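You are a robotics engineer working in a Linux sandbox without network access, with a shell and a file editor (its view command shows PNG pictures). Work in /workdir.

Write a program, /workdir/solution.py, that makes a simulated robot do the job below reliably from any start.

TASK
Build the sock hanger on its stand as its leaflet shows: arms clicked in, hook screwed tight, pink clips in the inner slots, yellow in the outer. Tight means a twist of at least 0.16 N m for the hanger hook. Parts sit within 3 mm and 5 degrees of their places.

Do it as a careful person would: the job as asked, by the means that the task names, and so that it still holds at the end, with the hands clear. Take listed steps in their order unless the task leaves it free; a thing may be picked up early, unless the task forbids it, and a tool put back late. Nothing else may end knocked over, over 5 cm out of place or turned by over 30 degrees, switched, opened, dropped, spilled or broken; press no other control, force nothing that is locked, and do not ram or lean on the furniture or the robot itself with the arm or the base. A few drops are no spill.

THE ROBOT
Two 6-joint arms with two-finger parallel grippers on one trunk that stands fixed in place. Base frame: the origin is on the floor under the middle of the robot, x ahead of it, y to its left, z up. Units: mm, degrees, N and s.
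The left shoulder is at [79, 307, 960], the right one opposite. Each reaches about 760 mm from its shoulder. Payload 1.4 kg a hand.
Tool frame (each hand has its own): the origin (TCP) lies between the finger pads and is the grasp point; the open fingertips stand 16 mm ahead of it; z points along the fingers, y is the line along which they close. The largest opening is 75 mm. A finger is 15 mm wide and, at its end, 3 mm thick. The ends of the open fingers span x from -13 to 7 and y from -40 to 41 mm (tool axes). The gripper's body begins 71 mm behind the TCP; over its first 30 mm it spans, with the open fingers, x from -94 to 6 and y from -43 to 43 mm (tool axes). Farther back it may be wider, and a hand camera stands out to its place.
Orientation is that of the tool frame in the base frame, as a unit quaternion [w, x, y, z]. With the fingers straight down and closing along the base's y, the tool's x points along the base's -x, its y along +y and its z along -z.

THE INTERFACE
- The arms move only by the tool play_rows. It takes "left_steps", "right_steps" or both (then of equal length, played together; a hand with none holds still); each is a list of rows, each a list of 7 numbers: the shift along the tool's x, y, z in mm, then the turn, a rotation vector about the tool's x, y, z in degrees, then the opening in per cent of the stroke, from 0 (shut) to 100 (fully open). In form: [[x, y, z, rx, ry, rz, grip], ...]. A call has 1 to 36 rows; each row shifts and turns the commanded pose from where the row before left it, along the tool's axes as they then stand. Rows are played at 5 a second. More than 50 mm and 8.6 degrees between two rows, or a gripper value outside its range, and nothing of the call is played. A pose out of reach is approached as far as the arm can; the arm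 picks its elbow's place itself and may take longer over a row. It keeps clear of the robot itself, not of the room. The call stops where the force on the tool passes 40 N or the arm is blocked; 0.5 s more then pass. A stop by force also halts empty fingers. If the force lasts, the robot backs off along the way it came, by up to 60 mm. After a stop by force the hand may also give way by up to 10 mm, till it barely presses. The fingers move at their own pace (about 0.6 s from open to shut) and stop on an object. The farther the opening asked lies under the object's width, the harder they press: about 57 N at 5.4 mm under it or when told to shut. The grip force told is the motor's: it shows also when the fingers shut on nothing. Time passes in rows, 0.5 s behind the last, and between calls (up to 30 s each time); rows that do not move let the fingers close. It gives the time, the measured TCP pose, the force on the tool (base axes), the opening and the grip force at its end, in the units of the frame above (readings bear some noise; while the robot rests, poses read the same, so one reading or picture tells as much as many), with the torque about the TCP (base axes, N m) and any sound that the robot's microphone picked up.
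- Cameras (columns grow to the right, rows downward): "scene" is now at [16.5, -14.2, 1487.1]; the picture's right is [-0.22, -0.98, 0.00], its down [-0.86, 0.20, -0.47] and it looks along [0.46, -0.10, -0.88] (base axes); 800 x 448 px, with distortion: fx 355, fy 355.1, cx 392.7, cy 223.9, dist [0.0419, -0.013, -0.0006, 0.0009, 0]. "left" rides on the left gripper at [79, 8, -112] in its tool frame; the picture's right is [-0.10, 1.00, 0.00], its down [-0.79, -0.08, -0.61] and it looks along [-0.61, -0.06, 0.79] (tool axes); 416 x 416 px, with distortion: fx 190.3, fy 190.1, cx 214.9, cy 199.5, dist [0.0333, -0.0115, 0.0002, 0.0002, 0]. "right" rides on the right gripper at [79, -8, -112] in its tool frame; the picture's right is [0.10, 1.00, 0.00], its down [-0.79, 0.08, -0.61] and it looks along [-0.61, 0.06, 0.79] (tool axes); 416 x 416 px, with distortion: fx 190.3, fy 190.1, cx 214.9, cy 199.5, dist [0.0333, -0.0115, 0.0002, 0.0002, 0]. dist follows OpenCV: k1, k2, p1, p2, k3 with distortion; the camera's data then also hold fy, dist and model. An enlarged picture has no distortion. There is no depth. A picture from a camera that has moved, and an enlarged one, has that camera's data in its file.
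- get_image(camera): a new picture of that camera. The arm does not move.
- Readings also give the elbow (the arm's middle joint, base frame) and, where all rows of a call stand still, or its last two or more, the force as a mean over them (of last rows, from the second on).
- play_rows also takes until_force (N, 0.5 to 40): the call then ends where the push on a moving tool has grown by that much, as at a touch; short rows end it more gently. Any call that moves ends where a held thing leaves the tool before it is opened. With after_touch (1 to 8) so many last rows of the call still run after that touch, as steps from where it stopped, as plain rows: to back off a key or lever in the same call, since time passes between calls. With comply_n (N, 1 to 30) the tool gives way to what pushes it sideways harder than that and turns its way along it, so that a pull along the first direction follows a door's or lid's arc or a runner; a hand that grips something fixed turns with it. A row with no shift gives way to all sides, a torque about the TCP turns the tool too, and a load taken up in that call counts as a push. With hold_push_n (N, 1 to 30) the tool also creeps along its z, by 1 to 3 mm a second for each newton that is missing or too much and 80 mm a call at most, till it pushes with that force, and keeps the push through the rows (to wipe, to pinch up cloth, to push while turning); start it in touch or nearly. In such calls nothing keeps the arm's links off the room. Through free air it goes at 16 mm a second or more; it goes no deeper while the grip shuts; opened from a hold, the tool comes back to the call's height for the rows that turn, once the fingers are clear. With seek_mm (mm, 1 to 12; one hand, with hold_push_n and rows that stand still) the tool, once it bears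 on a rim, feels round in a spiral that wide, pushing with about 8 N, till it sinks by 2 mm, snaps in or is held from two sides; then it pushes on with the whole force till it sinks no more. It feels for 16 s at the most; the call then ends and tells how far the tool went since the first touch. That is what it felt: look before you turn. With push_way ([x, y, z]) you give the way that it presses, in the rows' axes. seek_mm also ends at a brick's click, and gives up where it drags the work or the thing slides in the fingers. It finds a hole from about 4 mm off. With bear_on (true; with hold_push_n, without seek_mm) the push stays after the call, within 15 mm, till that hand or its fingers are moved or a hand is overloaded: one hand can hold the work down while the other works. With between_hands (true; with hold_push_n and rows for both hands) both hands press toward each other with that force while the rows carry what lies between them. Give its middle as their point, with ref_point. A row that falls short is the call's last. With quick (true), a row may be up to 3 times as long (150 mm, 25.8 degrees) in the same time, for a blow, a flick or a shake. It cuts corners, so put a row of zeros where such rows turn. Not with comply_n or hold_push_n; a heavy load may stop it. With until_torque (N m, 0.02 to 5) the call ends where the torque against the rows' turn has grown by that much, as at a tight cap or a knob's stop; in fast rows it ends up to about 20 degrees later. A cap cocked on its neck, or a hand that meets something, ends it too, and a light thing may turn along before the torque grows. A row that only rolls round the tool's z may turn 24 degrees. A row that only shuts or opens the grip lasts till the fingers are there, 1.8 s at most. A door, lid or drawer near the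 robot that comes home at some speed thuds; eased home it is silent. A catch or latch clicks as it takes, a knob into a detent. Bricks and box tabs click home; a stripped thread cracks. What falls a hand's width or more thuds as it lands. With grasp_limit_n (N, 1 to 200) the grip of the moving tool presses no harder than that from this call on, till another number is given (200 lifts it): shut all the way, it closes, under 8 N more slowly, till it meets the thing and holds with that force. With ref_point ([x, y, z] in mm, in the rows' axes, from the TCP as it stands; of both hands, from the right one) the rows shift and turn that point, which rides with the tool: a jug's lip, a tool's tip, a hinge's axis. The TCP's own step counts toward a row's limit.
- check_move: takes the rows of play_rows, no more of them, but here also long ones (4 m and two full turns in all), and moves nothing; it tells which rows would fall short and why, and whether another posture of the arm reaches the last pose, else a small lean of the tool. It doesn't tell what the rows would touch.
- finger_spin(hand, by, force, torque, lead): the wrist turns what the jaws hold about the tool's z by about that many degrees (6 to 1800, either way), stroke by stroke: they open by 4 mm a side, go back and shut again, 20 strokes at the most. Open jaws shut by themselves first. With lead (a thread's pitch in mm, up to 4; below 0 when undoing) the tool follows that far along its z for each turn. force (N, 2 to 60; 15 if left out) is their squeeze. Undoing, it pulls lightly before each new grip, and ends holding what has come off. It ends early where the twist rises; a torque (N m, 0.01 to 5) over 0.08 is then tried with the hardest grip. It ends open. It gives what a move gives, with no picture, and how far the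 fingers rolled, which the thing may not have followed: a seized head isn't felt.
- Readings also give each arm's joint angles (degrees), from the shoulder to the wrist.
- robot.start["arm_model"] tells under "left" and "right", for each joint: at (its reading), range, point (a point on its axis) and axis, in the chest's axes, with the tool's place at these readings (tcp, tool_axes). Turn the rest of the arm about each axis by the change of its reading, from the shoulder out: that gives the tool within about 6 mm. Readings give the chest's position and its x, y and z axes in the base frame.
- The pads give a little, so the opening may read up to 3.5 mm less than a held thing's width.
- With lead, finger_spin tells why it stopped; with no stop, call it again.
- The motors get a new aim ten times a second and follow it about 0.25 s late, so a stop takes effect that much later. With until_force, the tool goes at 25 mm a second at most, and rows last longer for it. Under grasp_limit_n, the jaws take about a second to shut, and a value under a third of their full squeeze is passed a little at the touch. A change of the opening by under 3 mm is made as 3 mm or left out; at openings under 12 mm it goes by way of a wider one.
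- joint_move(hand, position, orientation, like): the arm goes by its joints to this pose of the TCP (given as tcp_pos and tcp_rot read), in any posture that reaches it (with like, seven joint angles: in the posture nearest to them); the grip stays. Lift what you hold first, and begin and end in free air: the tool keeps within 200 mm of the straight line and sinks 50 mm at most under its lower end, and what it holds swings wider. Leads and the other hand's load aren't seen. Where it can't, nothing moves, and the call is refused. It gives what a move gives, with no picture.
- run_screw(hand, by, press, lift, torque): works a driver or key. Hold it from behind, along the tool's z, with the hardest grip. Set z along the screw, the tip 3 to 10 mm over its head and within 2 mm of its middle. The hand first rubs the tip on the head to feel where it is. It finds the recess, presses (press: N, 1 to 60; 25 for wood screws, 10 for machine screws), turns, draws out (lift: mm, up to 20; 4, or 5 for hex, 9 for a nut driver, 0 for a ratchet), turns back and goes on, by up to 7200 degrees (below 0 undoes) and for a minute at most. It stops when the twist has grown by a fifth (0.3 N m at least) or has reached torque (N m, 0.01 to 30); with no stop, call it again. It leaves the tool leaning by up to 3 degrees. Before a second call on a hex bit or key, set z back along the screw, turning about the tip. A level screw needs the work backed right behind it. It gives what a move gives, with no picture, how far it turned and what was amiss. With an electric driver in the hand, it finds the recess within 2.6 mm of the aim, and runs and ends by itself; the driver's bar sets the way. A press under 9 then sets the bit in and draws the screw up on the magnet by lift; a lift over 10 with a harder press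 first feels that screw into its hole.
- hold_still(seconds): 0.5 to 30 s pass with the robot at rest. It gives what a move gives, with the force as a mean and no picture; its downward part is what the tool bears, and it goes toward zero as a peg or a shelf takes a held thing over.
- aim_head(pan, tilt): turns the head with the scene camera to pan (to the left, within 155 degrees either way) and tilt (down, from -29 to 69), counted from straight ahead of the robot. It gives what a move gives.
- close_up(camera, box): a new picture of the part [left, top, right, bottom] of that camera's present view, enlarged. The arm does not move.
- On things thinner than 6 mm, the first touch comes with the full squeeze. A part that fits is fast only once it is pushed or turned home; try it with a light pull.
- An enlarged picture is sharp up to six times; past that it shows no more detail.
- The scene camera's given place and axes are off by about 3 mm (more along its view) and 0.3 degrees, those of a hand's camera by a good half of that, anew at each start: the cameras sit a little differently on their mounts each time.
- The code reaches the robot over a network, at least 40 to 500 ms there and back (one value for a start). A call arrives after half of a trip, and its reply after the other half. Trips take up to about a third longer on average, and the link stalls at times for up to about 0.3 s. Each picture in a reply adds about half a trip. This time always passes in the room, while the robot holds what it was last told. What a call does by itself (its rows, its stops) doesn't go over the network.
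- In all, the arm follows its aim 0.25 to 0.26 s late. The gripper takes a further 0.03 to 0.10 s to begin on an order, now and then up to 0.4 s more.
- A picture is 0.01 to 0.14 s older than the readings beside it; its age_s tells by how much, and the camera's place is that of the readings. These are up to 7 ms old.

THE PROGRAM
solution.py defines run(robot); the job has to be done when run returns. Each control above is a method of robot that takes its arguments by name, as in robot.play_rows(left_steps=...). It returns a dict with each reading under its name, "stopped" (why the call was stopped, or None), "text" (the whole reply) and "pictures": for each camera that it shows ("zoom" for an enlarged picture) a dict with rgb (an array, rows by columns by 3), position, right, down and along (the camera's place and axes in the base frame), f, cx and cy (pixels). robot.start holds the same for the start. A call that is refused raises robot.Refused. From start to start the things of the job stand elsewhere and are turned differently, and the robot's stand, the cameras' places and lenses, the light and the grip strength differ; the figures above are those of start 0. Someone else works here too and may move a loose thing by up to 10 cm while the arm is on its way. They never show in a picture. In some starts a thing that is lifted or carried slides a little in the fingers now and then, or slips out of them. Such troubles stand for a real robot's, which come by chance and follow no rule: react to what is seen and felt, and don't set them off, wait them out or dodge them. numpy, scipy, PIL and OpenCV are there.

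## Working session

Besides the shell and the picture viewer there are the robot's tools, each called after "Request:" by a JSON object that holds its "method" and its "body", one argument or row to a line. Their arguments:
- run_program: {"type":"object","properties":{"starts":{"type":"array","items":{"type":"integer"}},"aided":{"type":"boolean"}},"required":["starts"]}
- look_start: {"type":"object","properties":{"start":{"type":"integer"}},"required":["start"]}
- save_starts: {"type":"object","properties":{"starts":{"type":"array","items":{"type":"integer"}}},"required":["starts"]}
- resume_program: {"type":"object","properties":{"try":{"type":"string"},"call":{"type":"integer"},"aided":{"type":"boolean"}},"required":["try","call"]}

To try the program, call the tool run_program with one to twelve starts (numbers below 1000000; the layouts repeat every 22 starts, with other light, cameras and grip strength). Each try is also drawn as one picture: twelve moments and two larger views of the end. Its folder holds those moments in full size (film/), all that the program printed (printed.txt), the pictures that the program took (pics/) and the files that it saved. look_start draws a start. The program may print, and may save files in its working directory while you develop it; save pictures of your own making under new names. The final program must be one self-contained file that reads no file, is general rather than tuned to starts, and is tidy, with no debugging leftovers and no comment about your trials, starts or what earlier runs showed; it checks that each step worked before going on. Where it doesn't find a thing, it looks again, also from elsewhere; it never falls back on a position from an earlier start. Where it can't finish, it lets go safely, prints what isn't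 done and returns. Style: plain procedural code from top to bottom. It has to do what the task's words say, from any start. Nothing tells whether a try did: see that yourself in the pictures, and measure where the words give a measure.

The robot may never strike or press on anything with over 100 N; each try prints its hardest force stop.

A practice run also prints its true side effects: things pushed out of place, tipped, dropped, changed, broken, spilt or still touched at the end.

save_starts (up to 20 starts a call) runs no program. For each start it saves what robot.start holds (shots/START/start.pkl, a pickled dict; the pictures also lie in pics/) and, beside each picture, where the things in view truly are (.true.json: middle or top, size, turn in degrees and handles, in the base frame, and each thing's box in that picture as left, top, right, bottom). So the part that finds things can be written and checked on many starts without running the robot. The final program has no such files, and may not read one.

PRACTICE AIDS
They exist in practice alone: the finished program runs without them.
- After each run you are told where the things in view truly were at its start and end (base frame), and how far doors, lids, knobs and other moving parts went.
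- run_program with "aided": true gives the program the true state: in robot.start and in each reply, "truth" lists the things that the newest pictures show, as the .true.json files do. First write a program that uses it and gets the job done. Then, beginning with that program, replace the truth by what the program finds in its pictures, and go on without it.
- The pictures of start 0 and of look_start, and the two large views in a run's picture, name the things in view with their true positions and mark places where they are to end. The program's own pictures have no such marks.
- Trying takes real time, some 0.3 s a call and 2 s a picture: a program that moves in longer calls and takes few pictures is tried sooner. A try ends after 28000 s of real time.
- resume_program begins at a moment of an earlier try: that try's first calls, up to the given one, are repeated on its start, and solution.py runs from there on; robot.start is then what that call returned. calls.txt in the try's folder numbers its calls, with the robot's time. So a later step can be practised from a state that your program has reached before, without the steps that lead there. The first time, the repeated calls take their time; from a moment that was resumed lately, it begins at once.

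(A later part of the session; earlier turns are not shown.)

Request:
{"method": "run_program", "body": {
  "starts": [100,101,102,103,104,105,106,107,108,109,110,111]
}}

```text
start 100: the program ran to its end; ended at 2117 s after 1083 calls; force stops 0; side effects: none; picture: runs/053_start100/film.png
truly, at the start (base frame, mm): hanger arm middle [479.0, 199.0, 738.0], turned -151.0 degrees; pink hanger clip middle [321.0, -64.0, 769.0], turned -140.0 degrees; yellow hanger clip middle [287.0, -92.0, 769.0], turned -140.0 degrees; hanger arm middle [593.0, 243.0, 726.0], turned -68.0 degrees; pink hanger clip middle [316.0, -126.0, 769.0], turned -140.0 degrees; yellow hanger clip middle [349.0, -98.0, 769.0], turned -140.0 degrees; hanger arm middle [525.0, 115.0, 738.0], turned -151.0 degrees; pink hanger clip middle [378.0, -131.0, 769.0], turned -140.0 degrees; yellow hanger clip middle [344.0, -160.0, 769.0], turned -140.0 degrees; hanger arm middle [548.0, 72.0, 738.0], turned -151.0 degrees; pink hanger clip middle [372.0, -193.0, 769.0], turned -140.0 degrees; yellow hanger clip middle [406.0, -165.0, 769.0], turned -140.0 degrees; hanger arm middle [571.0, 30.0, 738.0], turned -151.0 degrees; pink hanger clip middle [434.0, -199.0, 769.0], turned -140.0 degrees; yellow hanger clip middle [401.0, -227.0, 769.0], turned -140.0 degrees; hanger arm middle [593.0, -12.0, 738.0], turned -151.0 degrees
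truly, at the end (base frame, mm): hanger arm middle [447.0, -103.0, 810.0], turned 165.0 degrees; pink hanger clip middle [574.0, -69.0, 788.0], turned -137.0 degrees; yellow hanger clip middle [554.0, -243.0, 788.0], turned 106.0 degrees; hanger arm middle [592.0, -144.0, 810.0], turned -15.0 degrees; pink hanger clip middle [499.0, -50.0, 788.0], turned 107.0 degrees; yellow hanger clip middle [398.0, -91.0, 788.0], turned -15.0 degrees; hanger arm middle [465.0, -176.0, 810.0], turned -135.0 degrees; pink hanger clip middle [594.0, -143.0, 788.0], turned 165.0 degrees; yellow hanger clip middle [431.0, -212.0, 788.0], turned -134.0 degrees; hanger arm middle [501.0, -50.0, 810.0], turned 106.0 degrees; pink hanger clip middle [446.0, -104.0, 788.0], turned -13.0 degrees; yellow hanger clip middle [486.0, -4.0, 788.0], turned -74.0 degrees; hanger arm middle [574.0, -71.0, 810.0], turned 45.0 degrees; pink hanger clip middle [541.0, -196.0, 788.0], turned 105.0 degrees; yellow hanger clip middle [640.0, -155.0, 788.0], turned 165.0 degrees; hanger arm middle [539.0, -197.0, 810.0], turned -74.0 degrees
['The sock hanger is built.']
calls 1083 real 1959 built 19

start 101: the program ran to its end; ended at 1719 s after 1015 calls; force stops 0; side effects: none; picture: runs/053_start101/film.png
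truly, at the start (base frame, mm): hanger arm middle [291.0, 173.0, 738.0], turned -72.0 degrees; pink hanger clip middle [350.0, -193.0, 769.0], turned -87.0 degrees; yellow hanger clip middle [352.0, -237.0, 769.0], turned -87.0 degrees; hanger arm middle [337.0, 188.0, 738.0], turned -72.0 degrees; pink hanger clip middle [396.0, -235.0, 769.0], turned -87.0 degrees; yellow hanger clip middle [394.0, -191.0, 769.0], turned -87.0 degrees; hanger arm middle [382.0, 204.0, 738.0], turned -72.0 degrees; pink hanger clip middle [437.0, -188.0, 769.0], turned -87.0 degrees; yellow hanger clip middle [440.0, -232.0, 769.0], turned -87.0 degrees; hanger arm middle [428.0, 219.0, 738.0], turned -72.0 degrees; pink hanger clip middle [484.0, -230.0, 769.0], turned -87.0 degrees; yellow hanger clip middle [481.0, -186.0, 769.0], turned -87.0 degrees; hanger arm middle [473.0, 234.0, 738.0], turned -72.0 degrees; pink hanger clip middle [525.0, -183.0, 769.0], turned -87.0 degrees; yellow hanger clip middle [528.0, -227.0, 769.0], turned -87.0 degrees; hanger arm middle [519.0, 249.0, 738.0], turned -72.0 degrees
truly, at the end (base frame, mm): hanger arm middle [441.0, 69.0, 810.0], turned 150.0 degrees; pink hanger clip middle [505.0, 105.0, 788.0], turned -90.0 degrees; yellow hanger clip middle [505.0, 156.0, 788.0], turned -89.0 degrees; hanger arm middle [570.0, -9.0, 810.0], turned -30.0 degrees; pink hanger clip middle [440.0, 67.0, 788.0], turned -30.0 degrees; yellow hanger clip middle [613.0, 93.0, 788.0], turned -151.0 degrees; hanger arm middle [507.0, 105.0, 810.0], turned 90.0 degrees; pink hanger clip middle [571.0, 68.0, 788.0], turned -151.0 degrees; yellow hanger clip middle [614.0, -33.0, 788.0], turned -29.0 degrees; hanger arm middle [439.0, -7.0, 810.0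], turned -150.0 degrees; pink hanger clip middle [441.0, -8.0, 788.0], turned -150.0 degrees; yellow hanger clip middle [398.0, -33.0, 788.0], turned -150.0 degrees; hanger arm middle [571.0, 66.0, 810.0], turned 30.0 degrees; pink hanger clip middle [506.0, -46.0, 788.0], turned -89.0 degrees; yellow hanger clip middle [506.0, -94.0, 788.0], turned -91.0 degrees; hanger arm middle [504.0, -46.0, 810.0], turned -90.0 degrees
['fingers did not get the pink part', 'The sock hanger is built.']
calls 1015 real 1723 built 19

start 102: the program ran to its end; ended at 1637 s after 960 calls; force stops 0; side effects: none; picture: runs/053_start102/film.png
truly, at the start (base frame, mm): hanger arm middle [255.0, 166.0, 738.0], turned -107.0 degrees; pink hanger clip middle [286.0, -201.0, 769.0], turned -106.0 degrees; yellow hanger clip middle [273.0, -244.0, 769.0], turned -106.0 degrees; hanger arm middle [306.0, -31.0, 726.0], turned -69.0 degrees; pink hanger clip middle [316.0, -256.0, 769.0], turned -106.0 degrees; yellow hanger clip middle [328.0, -214.0, 769.0], turned -106.0 degrees; hanger arm middle [347.0, 139.0, 738.0], turned -107.0 degrees; pink hanger clip middle [370.0, -226.0, 769.0], turned -106.0 degrees; yellow hanger clip middle [358.0, -268.0, 769.0], turned -106.0 degrees; hanger arm middle [360.0, 262.0, 726.0], turned 173.0 degrees; pink hanger clip middle [400.0, -280.0, 769.0], turned -106.0 degrees; yellow hanger clip middle [412.0, -238.0, 769.0], turned -106.0 degrees; hanger arm middle [439.0, 111.0, 738.0], turned -107.0 degrees; pink hanger clip middle [455.0, -250.0, 769.0], turned -106.0 degrees; yellow hanger clip middle [442.0, -293.0, 769.0], turned -106.0 degrees; hanger arm middle [485.0, 97.0, 738.0], turned -107.0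 degrees
truly, at the end (base frame, mm): hanger arm middle [438.0, -106.0, 810.0], turned -150.0 degrees; pink hanger clip middle [506.0, 6.0, 788.0], turned -91.0 degrees; yellow hanger clip middle [504.0, -195.0, 788.0], turned -91.0 degrees; hanger arm middle [503.0, -145.0, 810.0], turned -91.0 degrees; pink hanger clip middle [505.0, -146.0, 788.0], turned -90.0 degrees; yellow hanger clip middle [509.0, 55.0, 788.0], turned -91.0 degrees; hanger arm middle [441.0, -30.0, 810.0], turned 149.0 degrees; pink hanger clip middle [572.0, -32.0, 788.0], turned -152.0 degrees; yellow hanger clip middle [397.0, -131.0, 788.0], turned -150.0 degrees; hanger arm middle [507.0, 5.0, 810.0], turned 89.0 degrees; pink hanger clip middle [439.0, -107.0, 788.0], turned -151.0 degrees; yellow hanger clip middle [399.0, -5.0, 788.0], turned -31.0 degrees; hanger arm middle [569.0, -110.0, 810.0], turned -30.0 degrees; pink hanger clip middle [440.0, -31.0, 788.0], turned -30.0 degrees; yellow hanger clip middle [612.0, -132.0, 788.0], turned -31.0 degrees; hanger arm middle [572.0, -35.0, 810.0], turned 29.0 degrees
['The sock hanger is built.']
calls 960 real 1631 built 19

start 103: the program ran to its end; ended at 1691 s after 1083 calls; force stops 0; side effects: none; picture: runs/053_start103/film.png
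truly, at the start (base frame, mm): hanger arm middle [344.0, 163.0, 738.0], turned -86.0 degrees; pink hanger clip middle [448.0, -228.0, 769.0], turned -83.0 degrees; yellow hanger clip middle [453.0, -271.0, 769.0], turned -83.0 degrees; hanger arm middle [392.0, 167.0, 738.0], turned -86.0 degrees; pink hanger clip middle [497.0, -266.0, 769.0], turned -83.0 degrees; yellow hanger clip middle [492.0, -222.0, 769.0], turned -83.0 degrees; hanger arm middle [440.0, 171.0, 738.0], turned -86.0 degrees; pink hanger clip middle [536.0, -217.0, 769.0], turned -83.0 degrees; yellow hanger clip middle [541.0, -261.0, 769.0], turned -83.0 degrees; hanger arm middle [446.0, 0.0, 726.0], turned -78.0 degrees; pink hanger clip middle [584.0, -256.0, 769.0], turned -83.0 degrees; yellow hanger clip middle [579.0, -212.0, 769.0], turned -83.0 degrees; hanger arm middle [536.0, 178.0, 738.0], turned -86.0 degrees; pink hanger clip middle [623.0, -207.0, 769.0], turned -83.0 degrees; yellow hanger clip middle [628.0, -251.0, 769.0], turned -83.0 degrees; hanger arm middle [584.0, 181.0, 738.0], turned -86.0 degrees
truly, at the end (base frame, mm): hanger arm middle [554.0, -145.0, 810.0], turned -90.0 degrees; pink hanger clip middle [621.0, -30.0, 788.0], turned -150.0 degrees; yellow hanger clip middle [554.0, 56.0, 788.0], turned -88.0 degrees; hanger arm middle [490.0, -31.0, 810.0], turned 150.0 degrees; pink hanger clip middle [491.0, -109.0, 788.0], turned -150.0 degrees; yellow hanger clip middle [662.0, -6.0, 788.0], turned -149.0 degrees; hanger arm middle [620.0, -108.0, 810.0], turned -30.0 degrees; pink hanger clip middle [554.0, 6.0, 788.0], turned -88.0 degrees; yellow hanger clip middle [663.0, -132.0, 788.0], turned -29.0 degrees; hanger arm middle [621.0, -33.0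, 810.0], turned 30.0 degrees; pink hanger clip middle [622.0, -107.0, 788.0], turned -30.0 degrees; yellow hanger clip middle [557.0, -196.0, 788.0], turned -89.0 degrees; hanger arm middle [556.0, 6.0, 810.0], turned 90.0 degrees; pink hanger clip middle [489.0, -33.0, 788.0], turned -28.0 degrees; yellow hanger clip middle [447.0, -8.0, 788.0], turned -30.0 degrees; hanger arm middle [489.0, -107.0, 810.0], turned -150.0 degrees
['The sock hanger is built.']
calls 1083 real 1785 built 19

start 104: the program ran to its end; ended at 2513 s after 1273 calls; force stops 0; side effects: none; picture: runs/053_start104/film.png
truly, at the start (base frame, mm): hanger arm middle [316.0, 43.0, 738.0], turned -71.0 degrees; pink hanger clip middle [434.0, -304.0, 769.0], turned -60.0 degrees; yellow hanger clip middle [456.0, -342.0, 769.0], turned -60.0 degrees; hanger arm middle [361.0, 59.0, 738.0], turned -71.0 degrees; pink hanger clip middle [494.0, -320.0, 769.0], turned -60.0 degrees; yellow hanger clip middle [472.0, -282.0, 769.0], turned -60.0 degrees; hanger arm middle [407.0, 74.0, 738.0], turned -71.0 degrees; pink hanger clip middle [510.0, -260.0, 769.0], turned -60.0 degrees; yellow hanger clip middle [532.0, -298.0, 769.0], turned -60.0 degrees; hanger arm middle [452.0, 90.0, 738.0], turned -71.0 degrees; pink hanger clip middle [570.0, -276.0, 769.0], turned -60.0 degrees; yellow hanger clip middle [548.0, -238.0, 769.0], turned -60.0 degrees; hanger arm middle [497.0, 106.0, 738.0], turned -71.0 degrees; pink hanger clip middle [587.0, -216.0, 769.0], turned -60.0 degrees; yellow hanger clip middle [608.0, -254.0, 769.0], turned -60.0 degrees; hanger arm middle [543.0, 122.0, 738.0], turned -71.0 degrees
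truly, at the end (base frame, mm): hanger arm middle [554.0, -145.0, 810.0], turned -90.0 degrees; pink hanger clip middle [490.0, -33.0, 788.0], turned 150.0 degrees; yellow hanger clip middle [555.0, 56.0, 788.0], turned -90.0 degrees; hanger arm middle [491.0, -31.0, 810.0], turned 150.0 degrees; pink hanger clip middle [555.0, -146.0, 788.0], turned -88.0 degrees; yellow hanger clip middle [448.0, -8.0, 788.0], turned -31.0 degrees; hanger arm middle [557.0, 6.0, 810.0], turned 90.0 degrees; pink hanger clip middle [622.0, -32.0, 788.0], turned 30.0 degrees; yellow hanger clip middle [663.0, -7.0, 788.0], turned 30.0 degrees; hanger arm middle [489.0, -106.0, 810.0], turned -150.0 degrees; pink hanger clip middle [556.0, 6.0, 788.0], turned -90.0 degrees; yellow hanger clip middle [556.0, -194.0, 788.0], turned -90.0 degrees; hanger arm middle [620.0, -109.0, 810.0], turned -30.0 degrees; pink hanger clip middle [489.0, -108.0, 788.0], turned 29.0 degrees; yellow hanger clip middle [664.0, -132.0, 788.0], turned -32.0 degrees; hanger arm middle [621.0, -34.0, 810.0], turned 30.0 degrees
['left hand stopped on its way: None', 'The sock hanger is built.']
calls 1273 real 2300 built 19

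start 105: the program ran to its end; ended at 1936 s after 1033 calls; force stops 0; side effects: none; picture: runs/053_start105/film.png
truly, at the start (base frame, mm): hanger arm middle [323.0, 101.0, 738.0], turned -96.0 degrees; pink hanger clip middle [408.0, -250.0, 769.0], turned -59.0 degrees; yellow hanger clip middle [430.0, -288.0, 769.0], turned -59.0 degrees; hanger arm middle [371.0, 96.0, 738.0], turned -96.0 degrees; pink hanger clip middle [468.0, -266.0, 769.0], turned -59.0 degrees; yellow hanger clip middle [446.0, -228.0, 769.0], turned -59.0 degrees; hanger arm middle [418.0, 91.0, 738.0], turned -96.0 degrees; pink hanger clip middle [483.0, -205.0, 769.0], turned -59.0 degrees; yellow hanger clip middle [506.0, -243.0, 769.0], turned -59.0 degrees; hanger arm middle [466.0, 85.0, 738.0], turned -96.0 degrees; pink hanger clip middle [544.0, -221.0, 769.0], turned -59.0 degrees; yellow hanger clip middle [521.0, -183.0, 769.0], turned -59.0 degrees; hanger arm middle [514.0, 80.0, 738.0], turned -96.0 degrees; pink hanger clip middle [559.0, -160.0, 769.0], turned -59.0 degrees; yellow hanger clip middle [582.0, -198.0, 769.0], turned -59.0 degrees; hanger arm middle [561.0, 75.0, 738.0], turned -96.0 degrees
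truly, at the end (base frame, mm): hanger arm middle [441.0, -31.0, 810.0], turned 150.0 degrees; pink hanger clip middle [571.0, -32.0, 788.0], turned -151.0 degrees; yellow hanger clip middle [615.0, -132.0, 788.0], turned -30.0 degrees; hanger arm middle [504.0, -146.0, 810.0], turned -89.0 degrees; pink hanger clip middle [440.0, -108.0, 788.0], turned 29.0 degrees; yellow hanger clip middle [614.0, -8.0, 788.0], turned -148.0 degrees; hanger arm middle [439.0, -106.0, 810.0], turned -151.0 degrees; pink hanger clip middle [440.0, -33.0, 788.0], turned -29.0 degrees; yellow hanger clip middle [505.0, 55.0, 788.0], turned -87.0 degrees; hanger arm middle [507.0, 5.0, 810.0], turned 90.0 degrees; pink hanger clip middle [571.0, -107.0, 788.0], turned -32.0 degrees; yellow hanger clip middle [397.0, -7.0, 788.0], turned -28.0 degrees; hanger arm middle [572.0, -34.0, 810.0], turned 30.0 degrees; pink hanger clip middle [505.0, 6.0, 788.0], turned -90.0 degrees; yellow hanger clip middle [397.0, -131.0, 788.0], turned 29.0 degrees; hanger arm middle [570.0, -109.0, 810.0], turned -30.0 degrees
['The sock hanger is built.']
calls 1033 real 1822 built 19

start 106: the program ran to its end; ended at 2382 s after 1293 calls; force stops 1, the hardest at 42 N; side effects: none; picture: runs/053_start106/film.png
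truly, at the start (base frame, mm): hanger arm middle [338.0, 192.0, 738.0], turned -95.0 degrees; pink hanger clip middle [354.0, -254.0, 769.0], turned -78.0 degrees; yellow hanger clip middle [363.0, -297.0, 769.0], turned -78.0 degrees; hanger arm middle [386.0, 188.0, 738.0], turned -95.0 degrees; pink hanger clip middle [406.0, -288.0, 769.0], turned -78.0 degrees; yellow hanger clip middle [397.0, -245.0, 769.0], turned -78.0 degrees; hanger arm middle [442.0, 9.0, 726.0], turned -161.0 degrees; pink hanger clip middle [440.0, -236.0, 769.0], turned -78.0 degrees; yellow hanger clip middle [449.0, -279.0, 769.0], turned -78.0 degrees; hanger arm middle [482.0, 179.0, 738.0], turned -95.0 degrees; pink hanger clip middle [492.0, -269.0, 769.0], turned -78.0 degrees; yellow hanger clip middle [483.0, -226.0, 769.0], turned -78.0 degrees; hanger arm middle [529.0, 174.0, 738.0], turned -95.0 degrees; pink hanger clip middle [526.0, -217.0, 769.0], turned -78.0 degrees; yellow hanger clip middle [535.0, -260.0, 769.0], turned -78.0 degrees; hanger arm middle [577.0, 170.0, 738.0], turned -95.0 degrees
truly, at the end (base frame, mm): hanger arm middle [539.0, -106.0, 810.0], turned -150.0 degrees; pink hanger clip middle [605.0, 6.0, 788.0], turned -92.0 degrees; yellow hanger clip middle [497.0, -132.0, 788.0], turned 29.0 degrees; hanger arm middle [603.0, -145.0, 810.0], turned -90.0 degrees; pink hanger clip middle [540.0, -108.0, 788.0], turned -151.0 degrees; yellow hanger clip middle [605.0, 55.0, 788.0], turned -91.0 degrees; hanger arm middle [607.0, 6.0, 810.0], turned 90.0 degrees; pink hanger clip middle [671.0, -108.0, 788.0], turned -31.0 degrees; yellow hanger clip middle [497.0, -8.0, 788.0], turned -30.0 degrees; hanger arm middle [669.0, -109.0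, 810.0], turned -30.0 degrees; pink hanger clip middle [539.0, -32.0, 788.0], turned -27.0 degrees; yellow hanger clip middle [712.0, -132.0, 788.0], turned -31.0 degrees; hanger arm middle [671.0, -33.0, 810.0], turned 30.0 degrees; pink hanger clip middle [671.0, -33.0, 788.0], turned -151.0 degrees; yellow hanger clip middle [713.0, -6.0, 788.0], turned 31.0 degrees; hanger arm middle [540.0, -31.0, 810.0], turned 150.0 degrees
['left hand stopped on its way: None', 'pink part is not where it was seen', 'left hand stopped on its way: None', 'The sock hanger is built.']
calls 1293 real 2382 built 19

start 107: the program ran to its end; ended at 1719 s after 1072 calls; force stops 0; side effects: none; picture: runs/053_start107/film.png
truly, at the start (base frame, mm): hanger arm middle [413.0, -25.0, 726.0], turned -3.0 degrees; pink hanger clip middle [363.0, -308.0, 769.0], turned -92.0 degrees; yellow hanger clip middle [361.0, -352.0, 769.0], turned -92.0 degrees; hanger arm middle [350.0, 161.0, 738.0], turned -96.0 degrees; pink hanger clip middle [405.0, -354.0, 769.0], turned -92.0 degrees; yellow hanger clip middle [407.0, -310.0, 769.0], turned -92.0 degrees; hanger arm middle [398.0, 156.0, 738.0], turned -96.0 degrees; pink hanger clip middle [451.0, -311.0, 769.0], turned -92.0 degrees; yellow hanger clip middle [449.0, -355.0, 769.0], turned -92.0 degrees; hanger arm middle [445.0, 151.0, 738.0], turned -96.0 degrees; pink hanger clip middle [493.0, -357.0, 769.0], turned -92.0 degrees; yellow hanger clip middle [495.0, -313.0, 769.0], turned -92.0 degrees; hanger arm middle [493.0, 146.0, 738.0], turned -96.0 degrees; pink hanger clip middle [539.0, -314.0, 769.0], turned -92.0 degrees; yellow hanger clip middle [537.0, -358.0, 769.0], turned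 -92.0 degrees; hanger arm middle [541.0, 141.0, 738.0], turned -96.0 degrees
truly, at the end (base frame, mm): hanger arm middle [557.0, -44.0, 810.0], turned 90.0 degrees; pink hanger clip middle [490.0, -158.0, 788.0], turned -150.0 degrees; yellow hanger clip middle [554.0, -245.0, 788.0], turned -91.0 degrees; hanger arm middle [620.0, -159.0, 810.0], turned -30.0 degrees; pink hanger clip middle [621.0, -81.0, 788.0], turned -150.0 degrees; yellow hanger clip middle [448.0, -182.0, 788.0], turned 29.0 degrees; hanger arm middle [621.0, -83.0, 810.0], turned 30.0 degrees; pink hanger clip middle [489.0, -83.0, 788.0], turned -29.0 degrees; yellow hanger clip middle [447.0, -59.0, 788.0], turned -29.0 degrees; hanger arm middle [489.0, -156.0, 810.0], turned -150.0 degrees; pink hanger clip middle [555.0, -43.0, 788.0], turned -90.0 degrees; yellow hanger clip middle [555.0, 6.0, 788.0], turned -90.0 degrees; hanger arm middle [490.0, -81.0, 810.0], turned 151.0 degrees; pink hanger clip middle [555.0, -195.0, 788.0], turned -90.0 degrees; yellow hanger clip middle [663.0, -57.0, 788.0], turned -149.0 degrees; hanger arm middle [553.0, -195.0, 810.0], turned -90.0 degrees
['Setback: a part slipped out of the right han', 'The sock hanger is built.']
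calls 1072 real 1735 built 19

start 108: the program ran to its end; ended at 2054 s after 1058 calls; force stops 0; side effects: none; picture: runs/053_start108/film.png
truly, at the start (base frame, mm): hanger arm middle [289.0, 165.0, 738.0], turned -86.0 degrees; pink hanger clip middle [427.0, -204.0, 769.0], turned -61.0 degrees; yellow hanger clip middle [448.0, -243.0, 769.0], turned -61.0 degrees; hanger arm middle [337.0, 168.0, 738.0], turned -86.0 degrees; pink hanger clip middle [487.0, -221.0, 769.0], turned -61.0 degrees; yellow hanger clip middle [466.0, -183.0, 769.0], turned -61.0 degrees; hanger arm middle [385.0, 172.0, 738.0], turned -86.0 degrees; pink hanger clip middle [504.0, -162.0, 769.0], turned -61.0 degrees; yellow hanger clip middle [525.0, -200.0, 769.0], turned -61.0 degrees; hanger arm middle [433.0, 175.0, 738.0], turned -86.0 degrees; pink hanger clip middle [564.0, -179.0, 769.0], turned -61.0 degrees; yellow hanger clip middle [543.0, -140.0, 769.0], turned -61.0 degrees; hanger arm middle [481.0, 178.0, 738.0], turned -86.0 degrees; pink hanger clip middle [581.0, -119.0, 769.0], turned -61.0 degrees; yellow hanger clip middle [603.0, -158.0, 769.0], turned -61.0 degrees; hanger arm middle [529.0, 182.0, 738.0], turned -86.0 degrees
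truly, at the end (base frame, mm): hanger arm middle [554.0, -95.0, 810.0], turned -90.0 degrees; pink hanger clip middle [621.0, 19.0, 788.0], turned -150.0 degrees; yellow hanger clip middle [448.0, 43.0, 788.0], turned -32.0 degrees; hanger arm middle [491.0, 20.0, 810.0], turned 149.0 degrees; pink hanger clip middle [490.0, 18.0, 788.0], turned -28.0 degrees; yellow hanger clip middle [663.0, 42.0, 788.0], turned -151.0 degrees; hanger arm middle [620.0, -59.0, 810.0], turned -30.0 degrees; pink hanger clip middle [555.0, 57.0, 788.0], turned -91.0 degrees; yellow hanger clip middle [663.0, -83.0, 788.0], turned -32.0 degrees; hanger arm middle [489.0, -56.0, 810.0], turned -150.0 degrees; pink hanger clip middle [490.0, -58.0, 788.0], turned 30.0 degrees; yellow hanger clip middle [447.0, -82.0, 788.0], turned -151.0 degrees; hanger arm middle [557.0, 56.0, 810.0], turned 89.0 degrees; pink hanger clip middle [555.0, -96.0, 788.0], turned -91.0 degrees; yellow hanger clip middle [556.0, 106.0, 788.0], turned -89.0 degrees; hanger arm middle [621.0, 16.0, 810.0], turned 30.0 degrees
['The sock hanger is built.']
calls 1058 real 1949 built 19

start 109: the program ran to its end; ended at 1725 s after 1108 calls; force stops 1, the hardest at 41 N; side effects: none; picture: runs/053_start109/film.png
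truly, at the start (base frame, mm): hanger arm middle [345.0, 65.0, 738.0], turned -87.0 degrees; pink hanger clip middle [432.0, -229.0, 769.0], turned -101.0 degrees; yellow hanger clip middle [424.0, -272.0, 769.0], turned -101.0 degrees; hanger arm middle [393.0, 68.0, 738.0], turned -87.0 degrees; pink hanger clip middle [467.0, -281.0, 769.0], turned -101.0 degrees; yellow hanger clip middle [476.0, -237.0, 769.0], turned -101.0 degrees; hanger arm middle [441.0, 71.0, 738.0], turned -87.0 degrees; pink hanger clip middle [519.0, -245.0, 769.0], turned -101.0 degrees; yellow hanger clip middle [511.0, -289.0, 769.0], turned -101.0 degrees; hanger arm middle [489.0, 74.0, 738.0], turned -87.0 degrees; pink hanger clip middle [554.0, -297.0, 769.0], turned -101.0 degrees; yellow hanger clip middle [562.0, -254.0, 769.0], turned -101.0 degrees; hanger arm middle [537.0, 76.0, 738.0], turned -87.0 degrees; pink hanger clip middle [605.0, -262.0, 769.0], turned -101.0 degrees; yellow hanger clip middle [597.0, -305.0, 769.0], turned -101.0 degrees; hanger arm middle [619.0, 295.0, 726.0], turned 9.0 degrees
truly, at the end (base frame, mm): hanger arm middle [539.0, -106.0, 810.0], turned -150.0 degrees; pink hanger clip middle [671.0, -108.0, 788.0], turned -30.0 degrees; yellow hanger clip middle [713.0, -7.0, 788.0], turned -149.0 degrees; hanger arm middle [671.0, -33.0, 810.0], turned 30.0 degrees; pink hanger clip middle [671.0, -32.0, 788.0], turned -150.0 degrees; yellow hanger clip middle [715.0, -131.0, 788.0], turned -30.0 degrees; hanger arm middle [604.0, -145.0, 810.0], turned -89.0 degrees; pink hanger clip middle [606.0, -145.0, 788.0], turned -89.0 degrees; yellow hanger clip middle [606.0, 55.0, 788.0], turned -91.0 degrees; hanger arm middle [607.0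, 6.0, 810.0], turned 89.0 degrees; pink hanger clip middle [539.0, -32.0, 788.0], turned -29.0 degrees; yellow hanger clip middle [497.0, -8.0, 788.0], turned -30.0 degrees; hanger arm middle [540.0, -31.0, 810.0], turned 150.0 degrees; pink hanger clip middle [540.0, -108.0, 788.0], turned -150.0 degrees; yellow hanger clip middle [606.0, -195.0, 788.0], turned -89.0 degrees; hanger arm middle [670.0, -108.0, 810.0], turned -29.0 degrees
['The sock hanger is built.']
calls 1108 real 1741 built 19

start 110: the program ran to its end; ended at 1793 s after 1088 calls; force stops 0; side effects: none; picture: runs/053_start110/film.png
truly, at the start (base frame, mm): hanger arm middle [307.0, 125.0, 738.0], turned -85.0 degrees; pink hanger clip middle [352.0, -205.0, 769.0], turned -112.0 degrees; yellow hanger clip middle [336.0, -246.0, 769.0], turned -112.0 degrees; hanger arm middle [355.0, 129.0, 738.0], turned -85.0 degrees; pink hanger clip middle [377.0, -262.0, 769.0], turned -112.0 degrees; yellow hanger clip middle [393.0, -221.0, 769.0], turned -112.0 degrees; hanger arm middle [402.0, 134.0, 738.0], turned -85.0 degrees; pink hanger clip middle [434.0, -237.0, 769.0], turned -112.0 degrees; yellow hanger clip middle [418.0, -278.0, 769.0], turned -112.0 degrees; hanger arm middle [450.0, 138.0, 738.0], turned -85.0 degrees; pink hanger clip middle [459.0, -294.0, 769.0], turned -112.0 degrees; yellow hanger clip middle [475.0, -253.0, 769.0], turned -112.0 degrees; hanger arm middle [498.0, 143.0, 738.0], turned -85.0 degrees; pink hanger clip middle [516.0, -270.0, 769.0], turned -112.0 degrees; yellow hanger clip middle [500.0, -311.0, 769.0], turned -112.0 degrees; hanger arm middle [546.0, 147.0, 738.0], turned -85.0 degrees
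truly, at the end (base frame, mm): hanger arm middle [621.0, -34.0, 810.0], turned 30.0 degrees; pink hanger clip middle [621.0, -31.0, 788.0], turned -150.0 degrees; yellow hanger clip middle [555.0, 54.0, 788.0], turned -91.0 degrees; hanger arm middle [553.0, -145.0, 810.0], turned -90.0 degrees; pink hanger clip middle [555.0, 6.0, 788.0], turned -90.0 degrees; yellow hanger clip middle [664.0, -7.0, 788.0], turned -150.0 degrees; hanger arm middle [491.0, -31.0, 810.0], turned 150.0 degrees; pink hanger clip middle [490.0, -108.0, 788.0], turned -150.0 degrees; yellow hanger clip middle [664.0, -133.0, 788.0], turned -32.0 degrees; hanger arm middle [489.0, -106.0, 810.0], turned -150.0 degrees; pink hanger clip middle [555.0, -145.0, 788.0], turned -89.0 degrees; yellow hanger clip middle [448.0, -132.0, 788.0], turned -151.0 degrees; hanger arm middle [620.0, -109.0, 810.0], turned -30.0 degrees; pink hanger clip middle [489.0, -32.0, 788.0], turned -28.0 degrees; yellow hanger clip middle [448.0, -8.0, 788.0], turned -30.0 degrees; hanger arm middle [557.0, 6.0, 810.0], turned 90.0 degrees
['The sock hanger is built.']
calls 1088 real 1803 built 19

start 111: the program ran to its end; ended at 1766 s after 1006 calls; force stops 0; side effects: none; picture: runs/053_start111/film.png
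truly, at the start (base frame, mm): hanger arm middle [321.0, 73.0, 738.0], turned -43.0 degrees; pink hanger clip middle [418.0, -100.0, 769.0], turned -75.0 degrees; yellow hanger clip middle [429.0, -142.0, 769.0], turned -75.0 degrees; hanger arm middle [228.0, 293.0, 726.0], turned 33.0 degrees; pink hanger clip middle [472.0, -131.0, 769.0], turned -75.0 degrees; yellow hanger clip middle [460.0, -88.0, 769.0], turned -75.0 degrees; hanger arm middle [386.0, 144.0, 738.0], turned -43.0 degrees; pink hanger clip middle [503.0, -77.0, 769.0], turned -75.0 degrees; yellow hanger clip middle [514.0, -119.0, 769.0], turned -75.0 degrees; hanger arm middle [418.0, 179.0, 738.0], turned -43.0 degrees; pink hanger clip middle [557.0, -108.0, 769.0], turned -75.0 degrees; yellow hanger clip middle [545.0, -65.0, 769.0], turned -75.0 degrees; hanger arm middle [451.0, 214.0, 738.0], turned -43.0 degrees; pink hanger clip middle [588.0, -54.0, 769.0], turned -75.0 degrees; yellow hanger clip middle [599.0, -96.0, 769.0], turned -75.0 degrees; hanger arm middle [484.0, 249.0, 738.0], turned -43.0 degrees
truly, at the end (base frame, mm): hanger arm middle [475.0, 78.0, 810.0], turned -165.0 degrees; pink hanger clip middle [621.0, 115.0, 788.0], turned -165.0 degrees; yellow hanger clip middle [668.0, 128.0, 788.0], turned 15.0 degrees; hanger arm middle [622.0, 114.0, 810.0], turned 15.0 degrees; pink hanger clip middle [494.0, 148.0, 788.0], turned -45.0 degrees; yellow hanger clip middle [637.0, 7.0, 788.0], turned -48.0 degrees; hanger arm middle [527.0, 23.0, 810.0], turned -105.0 degrees; pink hanger clip middle [568.0, 170.0, 788.0], turned -103.0 degrees; yellow hanger clip middle [580.0, 216.0, 788.0], turned -104.0 degrees; hanger arm middle [569.0, 168.0, 810.0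], turned 75.0 degrees; pink hanger clip middle [476.0, 76.0, 788.0], turned -164.0 degrees; yellow hanger clip middle [428.0, 64.0, 788.0], turned -166.0 degrees; hanger arm middle [600.0, 41.0, 810.0], turned -45.0 degrees; pink hanger clip middle [603.0, 42.0, 788.0], turned -46.0 degrees; yellow hanger clip middle [458.0, 184.0, 788.0], turned -47.0 degrees; hanger arm middle [496.0, 150.0, 810.0], turned 135.0 degrees
['The sock hanger is built.']
calls 1006 real 1782 built 19
```

```bash
cd /workdir; for d in runs/053_start*; do echo "$d $(grep '^stroke' $d/log.txt | tail -3 | awk '{printf "%s/%s/%s ", $5,$6,$7}') | $(grep -c '^seat' $d/log.txt) | $(grep '^block\|^leaflet' $d/log.txt | grep -v '0\. 0\. 0\.' | awk '{print}' | tail -2 | tr '\n' ' ')"; done; grep -B12 -A3 "^Setback" runs/053_start10[146]/log.txt | cut -c15-210 | grep -v "lying\|check"
```

```text
runs/053_start100 9.4/-8.7/0.31 9.28/-9.7/0.31 9.24/-11.6/0.4  | 12 | block 4.5 [-37.17   3.71  -7.88] 
runs/053_start101 9.56/-9.1/0.28 9.57/-11.3/0.2 9.59/-10.7/0.17  | 12 | 
runs/053_start102 9.67/-9.3/0.29 9.68/-10.4/0.33 9.68/-11.8/0.21  | 12 | leaflet 17.6 [ 1.47 23.22  4.48] 
runs/053_start103 9.47/-8.8/0.38 9.49/-9.7/0.32 9.53/-11.3/0.41  | 12 | block 3.2 [  16.34    2.13 -175.94] 
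runs/053_start104 9.38/-8.9/0.25 9.38/-9.6/0.3 9.39/-9.9/0.34  | 16 | block 2.9 [ 5.32  0.07 -1.89] 
runs/053_start105 9.41/-9.2/0.27 9.4/-11.5/0.2 9.51/-11.7/0.23  | 12 | block 11.1 [ 49.11  -2.63 -10.85] 
runs/053_start106 9.35/-8.8/0.26 9.37/-9.8/0.31 9.42/-10.7/0.35  | 14 | leaflet -3.0 [-3.58 25.19 -3.11] block 2.2 [ 12.32   0.35 174.89] 
runs/053_start107 9.58/-9.5/0.31 9.5/-4.7/0.05 9.46/-9.8/0.13  | 12 | 
runs/053_start108 9.4/-8.7/0.3 9.41/-9.7/0.35 9.36/-10.7/0.43  | 12 | block -0.7 [ 38.86  -2.94 169.35] block 3.8 [44.26 -4.47 -8.98] 
runs/053_start109 9.29/-9.1/0.23 9.27/-10.0/0.3 9.27/-11.9/0.17  | 13 | 
runs/053_start110 9.5/-8.6/0.26 9.45/-9.7/0.31 9.43/-12.3/0.43  | 12 | 
runs/053_start111 9.48/-9.4/0.34 9.44/-9.8/0.32 9.46/-11.5/0.39  | 12 | 
101/log.txt-   leaflet 0.92 778 [48.65  3.86 -6.05 -0.   -0.    0.03]
101/log.txt-survey [] 12 built 7 twist -0.4
101/log.txt-leaflet 31.9 [0. 0. 0.]
101/log.txt-block 58.1 [0. 0. 0.]
101/log.txt---- call 530 real 959
101/log.txt-931.2 pink hole [ 350. -194.  803.] left -> slot ('pink', 0)   -70 45 [1.9, 0.0, 0.0, 0.0, 0.0, 0.1]
101/log.txt-   way 9 [1007, 935, 924, 932, 936, 935, 931, 924, 915] 1.0
101/log.txt-   fit 155 find l 0.81 271 [13.76  0.09 -3.21  0.87 12.51 -0.08]
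101/log.txt-   fit 156 find l 0.76 273 [14.65 -3.65 -1.2   1.53 11.53 -0.12]
101/log.txt-   settle 2 [ 2.8   3.07  1.87 -0.3   0.21  0.48] 6
101/log.txt:Setback: the fingers did not get the pink part
101/log.txt-   way 9 [846, 907, 914, 920, 923, 923, 919, 911, 946] 1.0

104/log.txt---- call 671 real 1336
104/log.txt-1391.0 pink slot [ 494. -121.  818.] left -> slot ('pink', 0)   -76 70 [3.0, 0.1, 0.0, 0.0, 0.0, 0.2]
104/log.txt-   way 7 [863, 907, 910, 910, 907, 943] 1.0
104/log.txt-   way 8 [1011, 926, 920, 916, 916, 917, 900, 904, 866] 1.0
104/log.txt-   fit 194 find l 0.73 297 [ 0.53 -0.05  0.96  0.56 -0.21  0.04]
104/log.txt-   fit 195 find l 0.77 304 [ 0.95 -0.61 -0.41  1.2  -0.52  0.05]
104/log.txt-   fit 196 see_slot l 0.77 304 [-0.76  1.09  1.43 -0.2   0.15  2.31]
104/log.txt-out -0.4 2.5
104/log.txt-   fit 197 in_hand l 0.63 330 [ 0.56  0.61  1.93  0.19 -0.1   0.01]
104/log.txt-   held pink 0.89 325 [ 0.53  0.72  1.92 -0.09  0.13  8.01]
104/log.txt-   way 1252 [912, 954, 966, 1000, 1012, 1024, 1022, 1008, 998, 951, 879] 1004.0
104/log.txt-   play#691 travel  l t 1444.0 [628.71 -47.38 881.1 ]  F [ 1.6 -0.7 -2.6] op 11.5  ['left hand out of reach, approached as far as the arm can: row 20 (row 20: the arm is stretched; sho
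104/log.txt:Setback: the left hand stopped on its way: None
104/log.txt-   way 134 [881, 936, 936, 904, 844, 846, 814, 788, 769] 1003.0
104/log.txt-   way 19 [773, 853, 913, 914, 915, 915, 914, 933, 1010] 3.0

106/log.txt---- call 714 real 1329
106/log.txt-1310.9 pink slot [ 545. -116.  818.] left -> slot ('pink', 0)   -68 75 [10.6, 0.3, 0.0, 0.0, 0.0, 1.3]
106/log.txt-   way 7 [862, 908, 915, 917, 911, 922, 1010] 1.0
106/log.txt-   way 8 [1008, 925, 907, 910, 912, 913, 911, 908, 865] 1.0
106/log.txt-   fit 204 find l 0.82 262 [ 1.24 -1.01  0.76  0.22 -0.13 -0.02]
106/log.txt-   fit 205 find l 0.82 306 [ 0.9  -1.42 -0.79  1.11 -0.47 -0.02]
106/log.txt-   fit 206 see_slot l 0.88 340 [-3.75  0.29  1.12  0.44 -0.06  4.44]
106/log.txt-out -0.6 3.7
106/log.txt-   fit 207 in_hand l 0.66 337 [-0.38 -1.58  0.16  0.75 -0.26  0.05]
106/log.txt-   held pink 0.82 339 [-0.28 -1.12 -0.06 -0.29  0.05  4.03]
106/log.txt-   way 1284 [907, 955, 940, 972, 1004, 1017, 1014, 1016, 1022, 995, 946, 917] 1004.0
106/log.txt-   play#734 travel  l t 1364.0 [666.32 -36.94 892.42]  F [-3.  -0.6  2. ] op 11.2  ['left hand out of reach, approached as far as the arm can: row 26 (row 26: the arm is stretched; sho
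106/log.txt:Setback: the left hand stopped on its way: None
106/log.txt-   way 206 [892, 965, 1012, 1015, 987, 946, 922, 879, 824, 798, 778] 1003.0
106/log.txt-   way 19 [772, 852, 912, 922, 928, 929, 926, 918, 952] 3.0

106/log.txt-   placed ('pink', 2) 0.45 85 0.0 [ 1.66 -3.97 -0.21 -5.97  2.26 39.33]
106/log.txt-   placed ('pink', 3) 0.29 217 0.0 [ -7.19  -0.5    3.35  -2.9   10.3  136.38]
106/log.txt-   placed ('pink', 4) 0.09 171 0.0 [-1.88  5.92  4.26  7.89 -4.7  59.82]
106/log.txt-   placed ('pink', 5) 0.47 72 0.0 [ -2.13   2.87  -1.25   1.2  -10.25 160.07]
106/log.txt-survey [('pink', [360.0, 53.0, 727.0], 91)] 11 built 7 twist 5.4
106/log.txt-leaflet 0.4 [0. 0. 0.]
106/log.txt-block 2.3 [0. 0. 0.]
106/log.txt---- call 751 real 1434
106/log.txt-1393.2 pink table [360.  53. 727.] left -> slot ('pink', 0)   -69 85 [12.8, 0.3, 0.0, 0.0, 0.1, 2.3]
106/log.txt-   way 22 [1010, 931, 925, 934, 933, 924, 907, 865, 791] 3.0
106/log.txt-   fit 208 find l 0.13 371 [-4.52  3.7  10.77 -0.35 -0.88 -1.32]
106/log.txt:Setback: the pink part is not where it was seen
106/log.txt-   way 16 [795, 866, 920, 940, 952, 957, 953, 940, 995] 2.0

106/log.txt-   placed ('pink', 2) 0.45 87 0.0 [ 1.66 -3.98 -0.22 -6.04  2.26 39.35]
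106/log.txt-   placed ('pink', 3) 0.34 328 0.0 [-8.57 -2.63  2.91 -9.97 18.2  99.73]
106/log.txt-   placed ('pink', 4) 0.1 185 0.0 [-2.49  6.06  4.2   8.87 -5.16 78.85]
106/log.txt-   placed ('pink', 5) 0.43 69 0.0 [ -2.12   2.97  -1.21   1.32 -10.42 159.79]
106/log.txt-survey [('pink', [354.0, -13.0, 727.0], 91)] 11 built 7 twist 5.4
106/log.txt-leaflet -4.4 [0. 0. 0.]
106/log.txt-block 2.2 [0. 0. 0.]
106/log.txt---- call 766 real 1531
106/log.txt-1445.8 pink table [354. -13. 727.] left -> slot ('pink', 0)   -69 85 [16.2, 0.3, 0.0, 0.0, 0.1, 2.3]
106/log.txt-   way 23 [1010, 932, 945, 951, 950, 943, 929, 910, 868, 805] 3.0
106/log.txt-   play#768 travel  l t 1488.4 [364.98 -19.81 780.54]  F [ 2.  -2.3  0.5] op 28.3  ['left hand out of reach, approached as far as the arm can: row 4 (row 4: joint 4 at its end (1 is at
106/log.txt:Setback: the left hand stopped on its way: None
106/log.txt-   play#770 release  l t 1491.2 [365.94 -18.98 785.36]  F [ 3.5 -4.8 -1.5] op 28.3  ['left hand out of reach, approached as far as the arm can: row 2 (row 2: joint 4 at its end (1 is a
106/log.txt-   way 18 [785, 849, 911, 932, 948, 959, 963, 961, 952, 985] 2.0
```

```bash
cd /workdir; grep -h "play#768" runs/053_start106/log.txt; grep -B8 -A6 "overload\|force.*pass\|stopped by\|'force\| force " runs/053_start10[69]/log.txt | cut -c15-260 | grep -v "lying\|check" | head -70; grep -h "^seat" runs/053_start10[469]/log.txt | awk '{print}' | cut -c1-100
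```

```text
   play#768 travel  l t 1488.4 [364.98 -19.81 780.54]  F [ 2.  -2.3  0.5] op 28.3  ['left hand out of reach, approached as far as the arm can: row 4 (row 4: joint 4 at its end (1 is at the shoulder); short by 9.0 mm and 1.0 degrees)']
106/log.txt-   fit 15 in_hand l 0.77 74 [ 0.47 -0.13 -0.18  0.2  -0.08  0.45]
106/log.txt-   held arm 0.77 74 [ 0.47 -0.13 -0.18  0.2  -0.08  0.45]
106/log.txt-   fit 16 see_hub l 0.82 579 [ 0.61 -0.34 -0.76  0.14 -0.14  0.69]
106/log.txt-   settle 5 [ 4.73 -0.66  0.72 -0.08  0.3   0.05] 24
106/log.txt-   fit 17 see_hub l 0.83 529 [ 2.26  0.4  -0.24  0.07 -0.09  0.  ]
106/log.txt-down l t 327.4 [621.56 -78.7  826.26] [-0.21 -1.1   0.59 -0.11 -0.29 -0.16] F [ 1.6 -1.8  6. ] op 10.6  
106/log.txt-   play#160 into_pocket 10 l t 329.7 [621.67 -78.57 823.57]  F [-11.5   9.1  12.4] op 10.6  
106/log.txt-peg 0 [24.44 -0.85 -2.08]
106/log.txt:   play#161 into_pocket 26 l t 331.3 [621.27 -78.28 823.88]  F [-5.5  2.9  6.1] op 10.6 stopped in row 5 (left hand): the force on the tool passed its limit at 42 N (the readings are from after the stop); the commanded pose is now the
106/log.txt---- call 164 real 410
106/log.txt-336.5 arm table [344. 268. 738.] right -> pocket ('arm', 3)   30 35 [0.0]
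106/log.txt-   way 7 [860, 904, 911, 915, 914, 908, 920, 1010] 1.0
106/log.txt-   way 18 [1013, 932, 925, 937, 942, 941, 934, 922, 892, 812] 2.0
106/log.txt-   fit 18 find r 0.93 247 [ 0.97  2.25 -1.85  0.2  -0.85 -0.3 ]
106/log.txt-   fit 19 find r 0.89 244 [ 0.45  2.09  0.31 -0.3   0.17 -0.1 ]

109/log.txt-   fit 15 in_hand l 0.76 67 [ 0.2   0.08 -0.28  0.19 -0.5  -0.58]
109/log.txt-   held arm 0.76 67 [ 0.2   0.08 -0.28  0.19 -0.5  -0.58]
109/log.txt-   fit 16 see_hub l 0.79 557 [ 1.15  0.58 -0.52  0.23 -0.16  0.37]
109/log.txt-   settle 5 [-1.66  0.52  0.24  0.03 -0.32  0.27] 25
109/log.txt-   fit 17 see_hub l 0.82 533 [-0.13 -0.16  0.83  0.14 -0.28  0.04]
109/log.txt-down l t 223.7 [619.8  -76.96 827.12] [-0.05 -0.57  0.71 -0.26 -0.1  -0.18] F [-0.1  0.1  2. ] op 10.7  
109/log.txt-   play#133 into_pocket 10 l t 226.0 [620.76 -76.65 823.28]  F [-5.8  4.5 12.3] op 10.7  
109/log.txt-peg 0 [25.06  0.18 -3.06]
109/log.txt:   play#134 into_pocket 26 l t 227.8 [621.35 -75.46 823.7 ]  F [-1.3  0.1  6.4] op 10.7 stopped in row 6 (left hand): the force on the tool passed its limit at 41 N (the readings are from after the stop); the commanded pose is now the
109/log.txt---- call 137 real 246
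109/log.txt-232.7 arm table [342. 142. 737.] right -> pocket ('arm', 3)   31 30 [0.0]
109/log.txt-   way 8 [858, 921, 930, 936, 936, 930, 918, 998] 1.0
109/log.txt-   way 18 [1013, 931, 917, 921, 924, 923, 919, 913, 851] 2.0
109/log.txt-   arrival 7.2
109/log.txt-   fit 18 find r 0.9 268 [-1.8   0.11  0.81  0.13  0.1  -0.03]
seat [-0.4  -0.53  0.88  0.72  0.05 -0.08] -0.6 0.86 104 4.7
seat [-0.45  0.6   0.13  0.91 -1.28  0.19] -0.2 0.86 306 4.4
seat [-0.44 -0.3   0.27 -1.6  -0.03  0.12] -0.3 0.8 290 5.4
seat [-0.39  0.31  0.43  2.19 -0.61 -0.96] -0.3 0.74 330 5.0
seat [-0.29  0.06  0.89  1.77 -0.84  0.21] 0.1 0.81 300 7.7
seat [ 0.04 -0.11  1.02  1.37  0.08  0.8 ] -0.1 0.92 299 6.4
seat [-0.24  2.4   0.59  1.5   0.26 -9.67] 2.4 0.85 248 3.4
seat [ 1.49 -0.63  0.19 -1.21  1.75  0.74] -0.6 0.85 285 4.6
seat [-0.4   0.37  0.1   1.62 -1.04 -0.6 ] -0.4 0.83 319 4.1
seat [ 1.08 -0.48  0.14 -1.47  1.75  0.16] -0.5 0.83 302 4.5
seat [ 0.27  0.58 -0.8   0.31  0.29 -0.59] -0.6 0.83 353 5.5
seat [ 1.03  0.96  0.1  -1.64  2.06 -1.03] -0.9 0.84 315 6.1
seat [-1.1  -0.4   0.08 -1.81 -0.63 -0.  ] -0.4 0.82 355 4.7
seat [-0.51  0.6   0.08 -1.69  0.89  0.02] -0.6 0.83 292 5.2
seat [ 1.59 -0.07 -0.54 -1.73  1.95 -0.12] -0.1 0.83 312 4.9
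seat [ 1.96  0.35 -0.74 -1.78  2.35 -0.47] 0.4 0.76 319 4.4
seat [-0.48 -0.33  0.78  1.73 -0.74  1.03] -0.5 0.85 213 6.4
seat [ 0.04  1.69  0.11 -2.23  0.73 -0.27] -1.7 0.86 270 4.4
seat [ 0.17 -1.    0.29  2.72 -1.03 -0.12] -1.0 0.79 276 7.4
seat [ 0.11  1.31  0.99  0.61 -1.76  0.4 ] -1.3 0.82 338 4.1
seat [-0.73 -0.26  0.84  0.98  0.19 -0.83] -0.2 0.94 275 4.5
seat [0.01 1.12 0.81 1.66 0.21 3.69] -1.1 0.85 313 4.2
seat [ 0.55 -0.61  1.02  0.02  0.02 -0.04] -0.6 0.89 94 5.1
seat [-0.89 -0.62  0.15  1.57 -1.68  0.6 ] 0.6 0.83 301 4.1
seat [-0.72 -2.47  0.29  0.57 -0.19  1.86] -2.5 0.86 205 4.8
seat [-0.02 -0.89  0.16  1.93 -2.31 -0.98] -0.9 0.82 338 5.9
seat [-0.53  0.46  0.26  1.2  -2.31  1.05] -0.5 0.81 325 4.9
seat [-1.07 -1.19  0.09  1.37 -0.69  0.39] -1.2 0.93 292 5.7
seat [-1.01  0.54  0.14  1.55 -1.55  0.89] -0.5 0.83 316 4.4
seat [-1.    0.03  0.16  1.44 -1.72  0.07] -0.0 0.87 301 3.6
seat [-0.22  0.64  0.99 -0.24 -0.03  0.01] -0.7 0.96 89 5.6
seat [-0.9   0.23  0.52 -0.52 -0.08  0.93] 0.2 0.86 283 5.5
seat [ 0.09 -0.43  0.22 -3.31  1.65 -0.27] 0.4 0.75 227 8.1
seat [-0.85  0.03  0.15 -3.06 -1.61 -0.08] 0.0 0.82 294 3.7
seat [ 0.48  0.44  0.13 -1.99 -0.29  0.76] 0.5 0.78 282 4.0
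seat [-0.87  0.56  0.85 -1.16 -0.26 -0.46] -0.6 0.94 291 6.1
seat [ 1.24 -0.36  2.13 -0.55 -0.39  0.02] 0.4 0.89 282 6.0
seat [-0.26 -0.15  0.73  1.14  0.17 -0.68] 0.1 0.84 225 6.1
seat [-1.76 -2.17 -0.42  2.4  -2.39 -0.23] -2.1 0.85 310 5.6
seat [ 0.59 -0.19  0.23  2.85  0.57 -0.59] 0.2 0.82 311 4.3
seat [-0.53 -0.57  0.74  1.13 -0.51  0.07] -0.6 0.89 280 6.1
seat [-0.93  0.42  0.16  1.81 -1.57  0.97] -0.4 0.84 322 4.4
seat [ 0.74 -0.59  0.22  1.76  1.62 -0.06] -0.6 0.87 321 5.6
```

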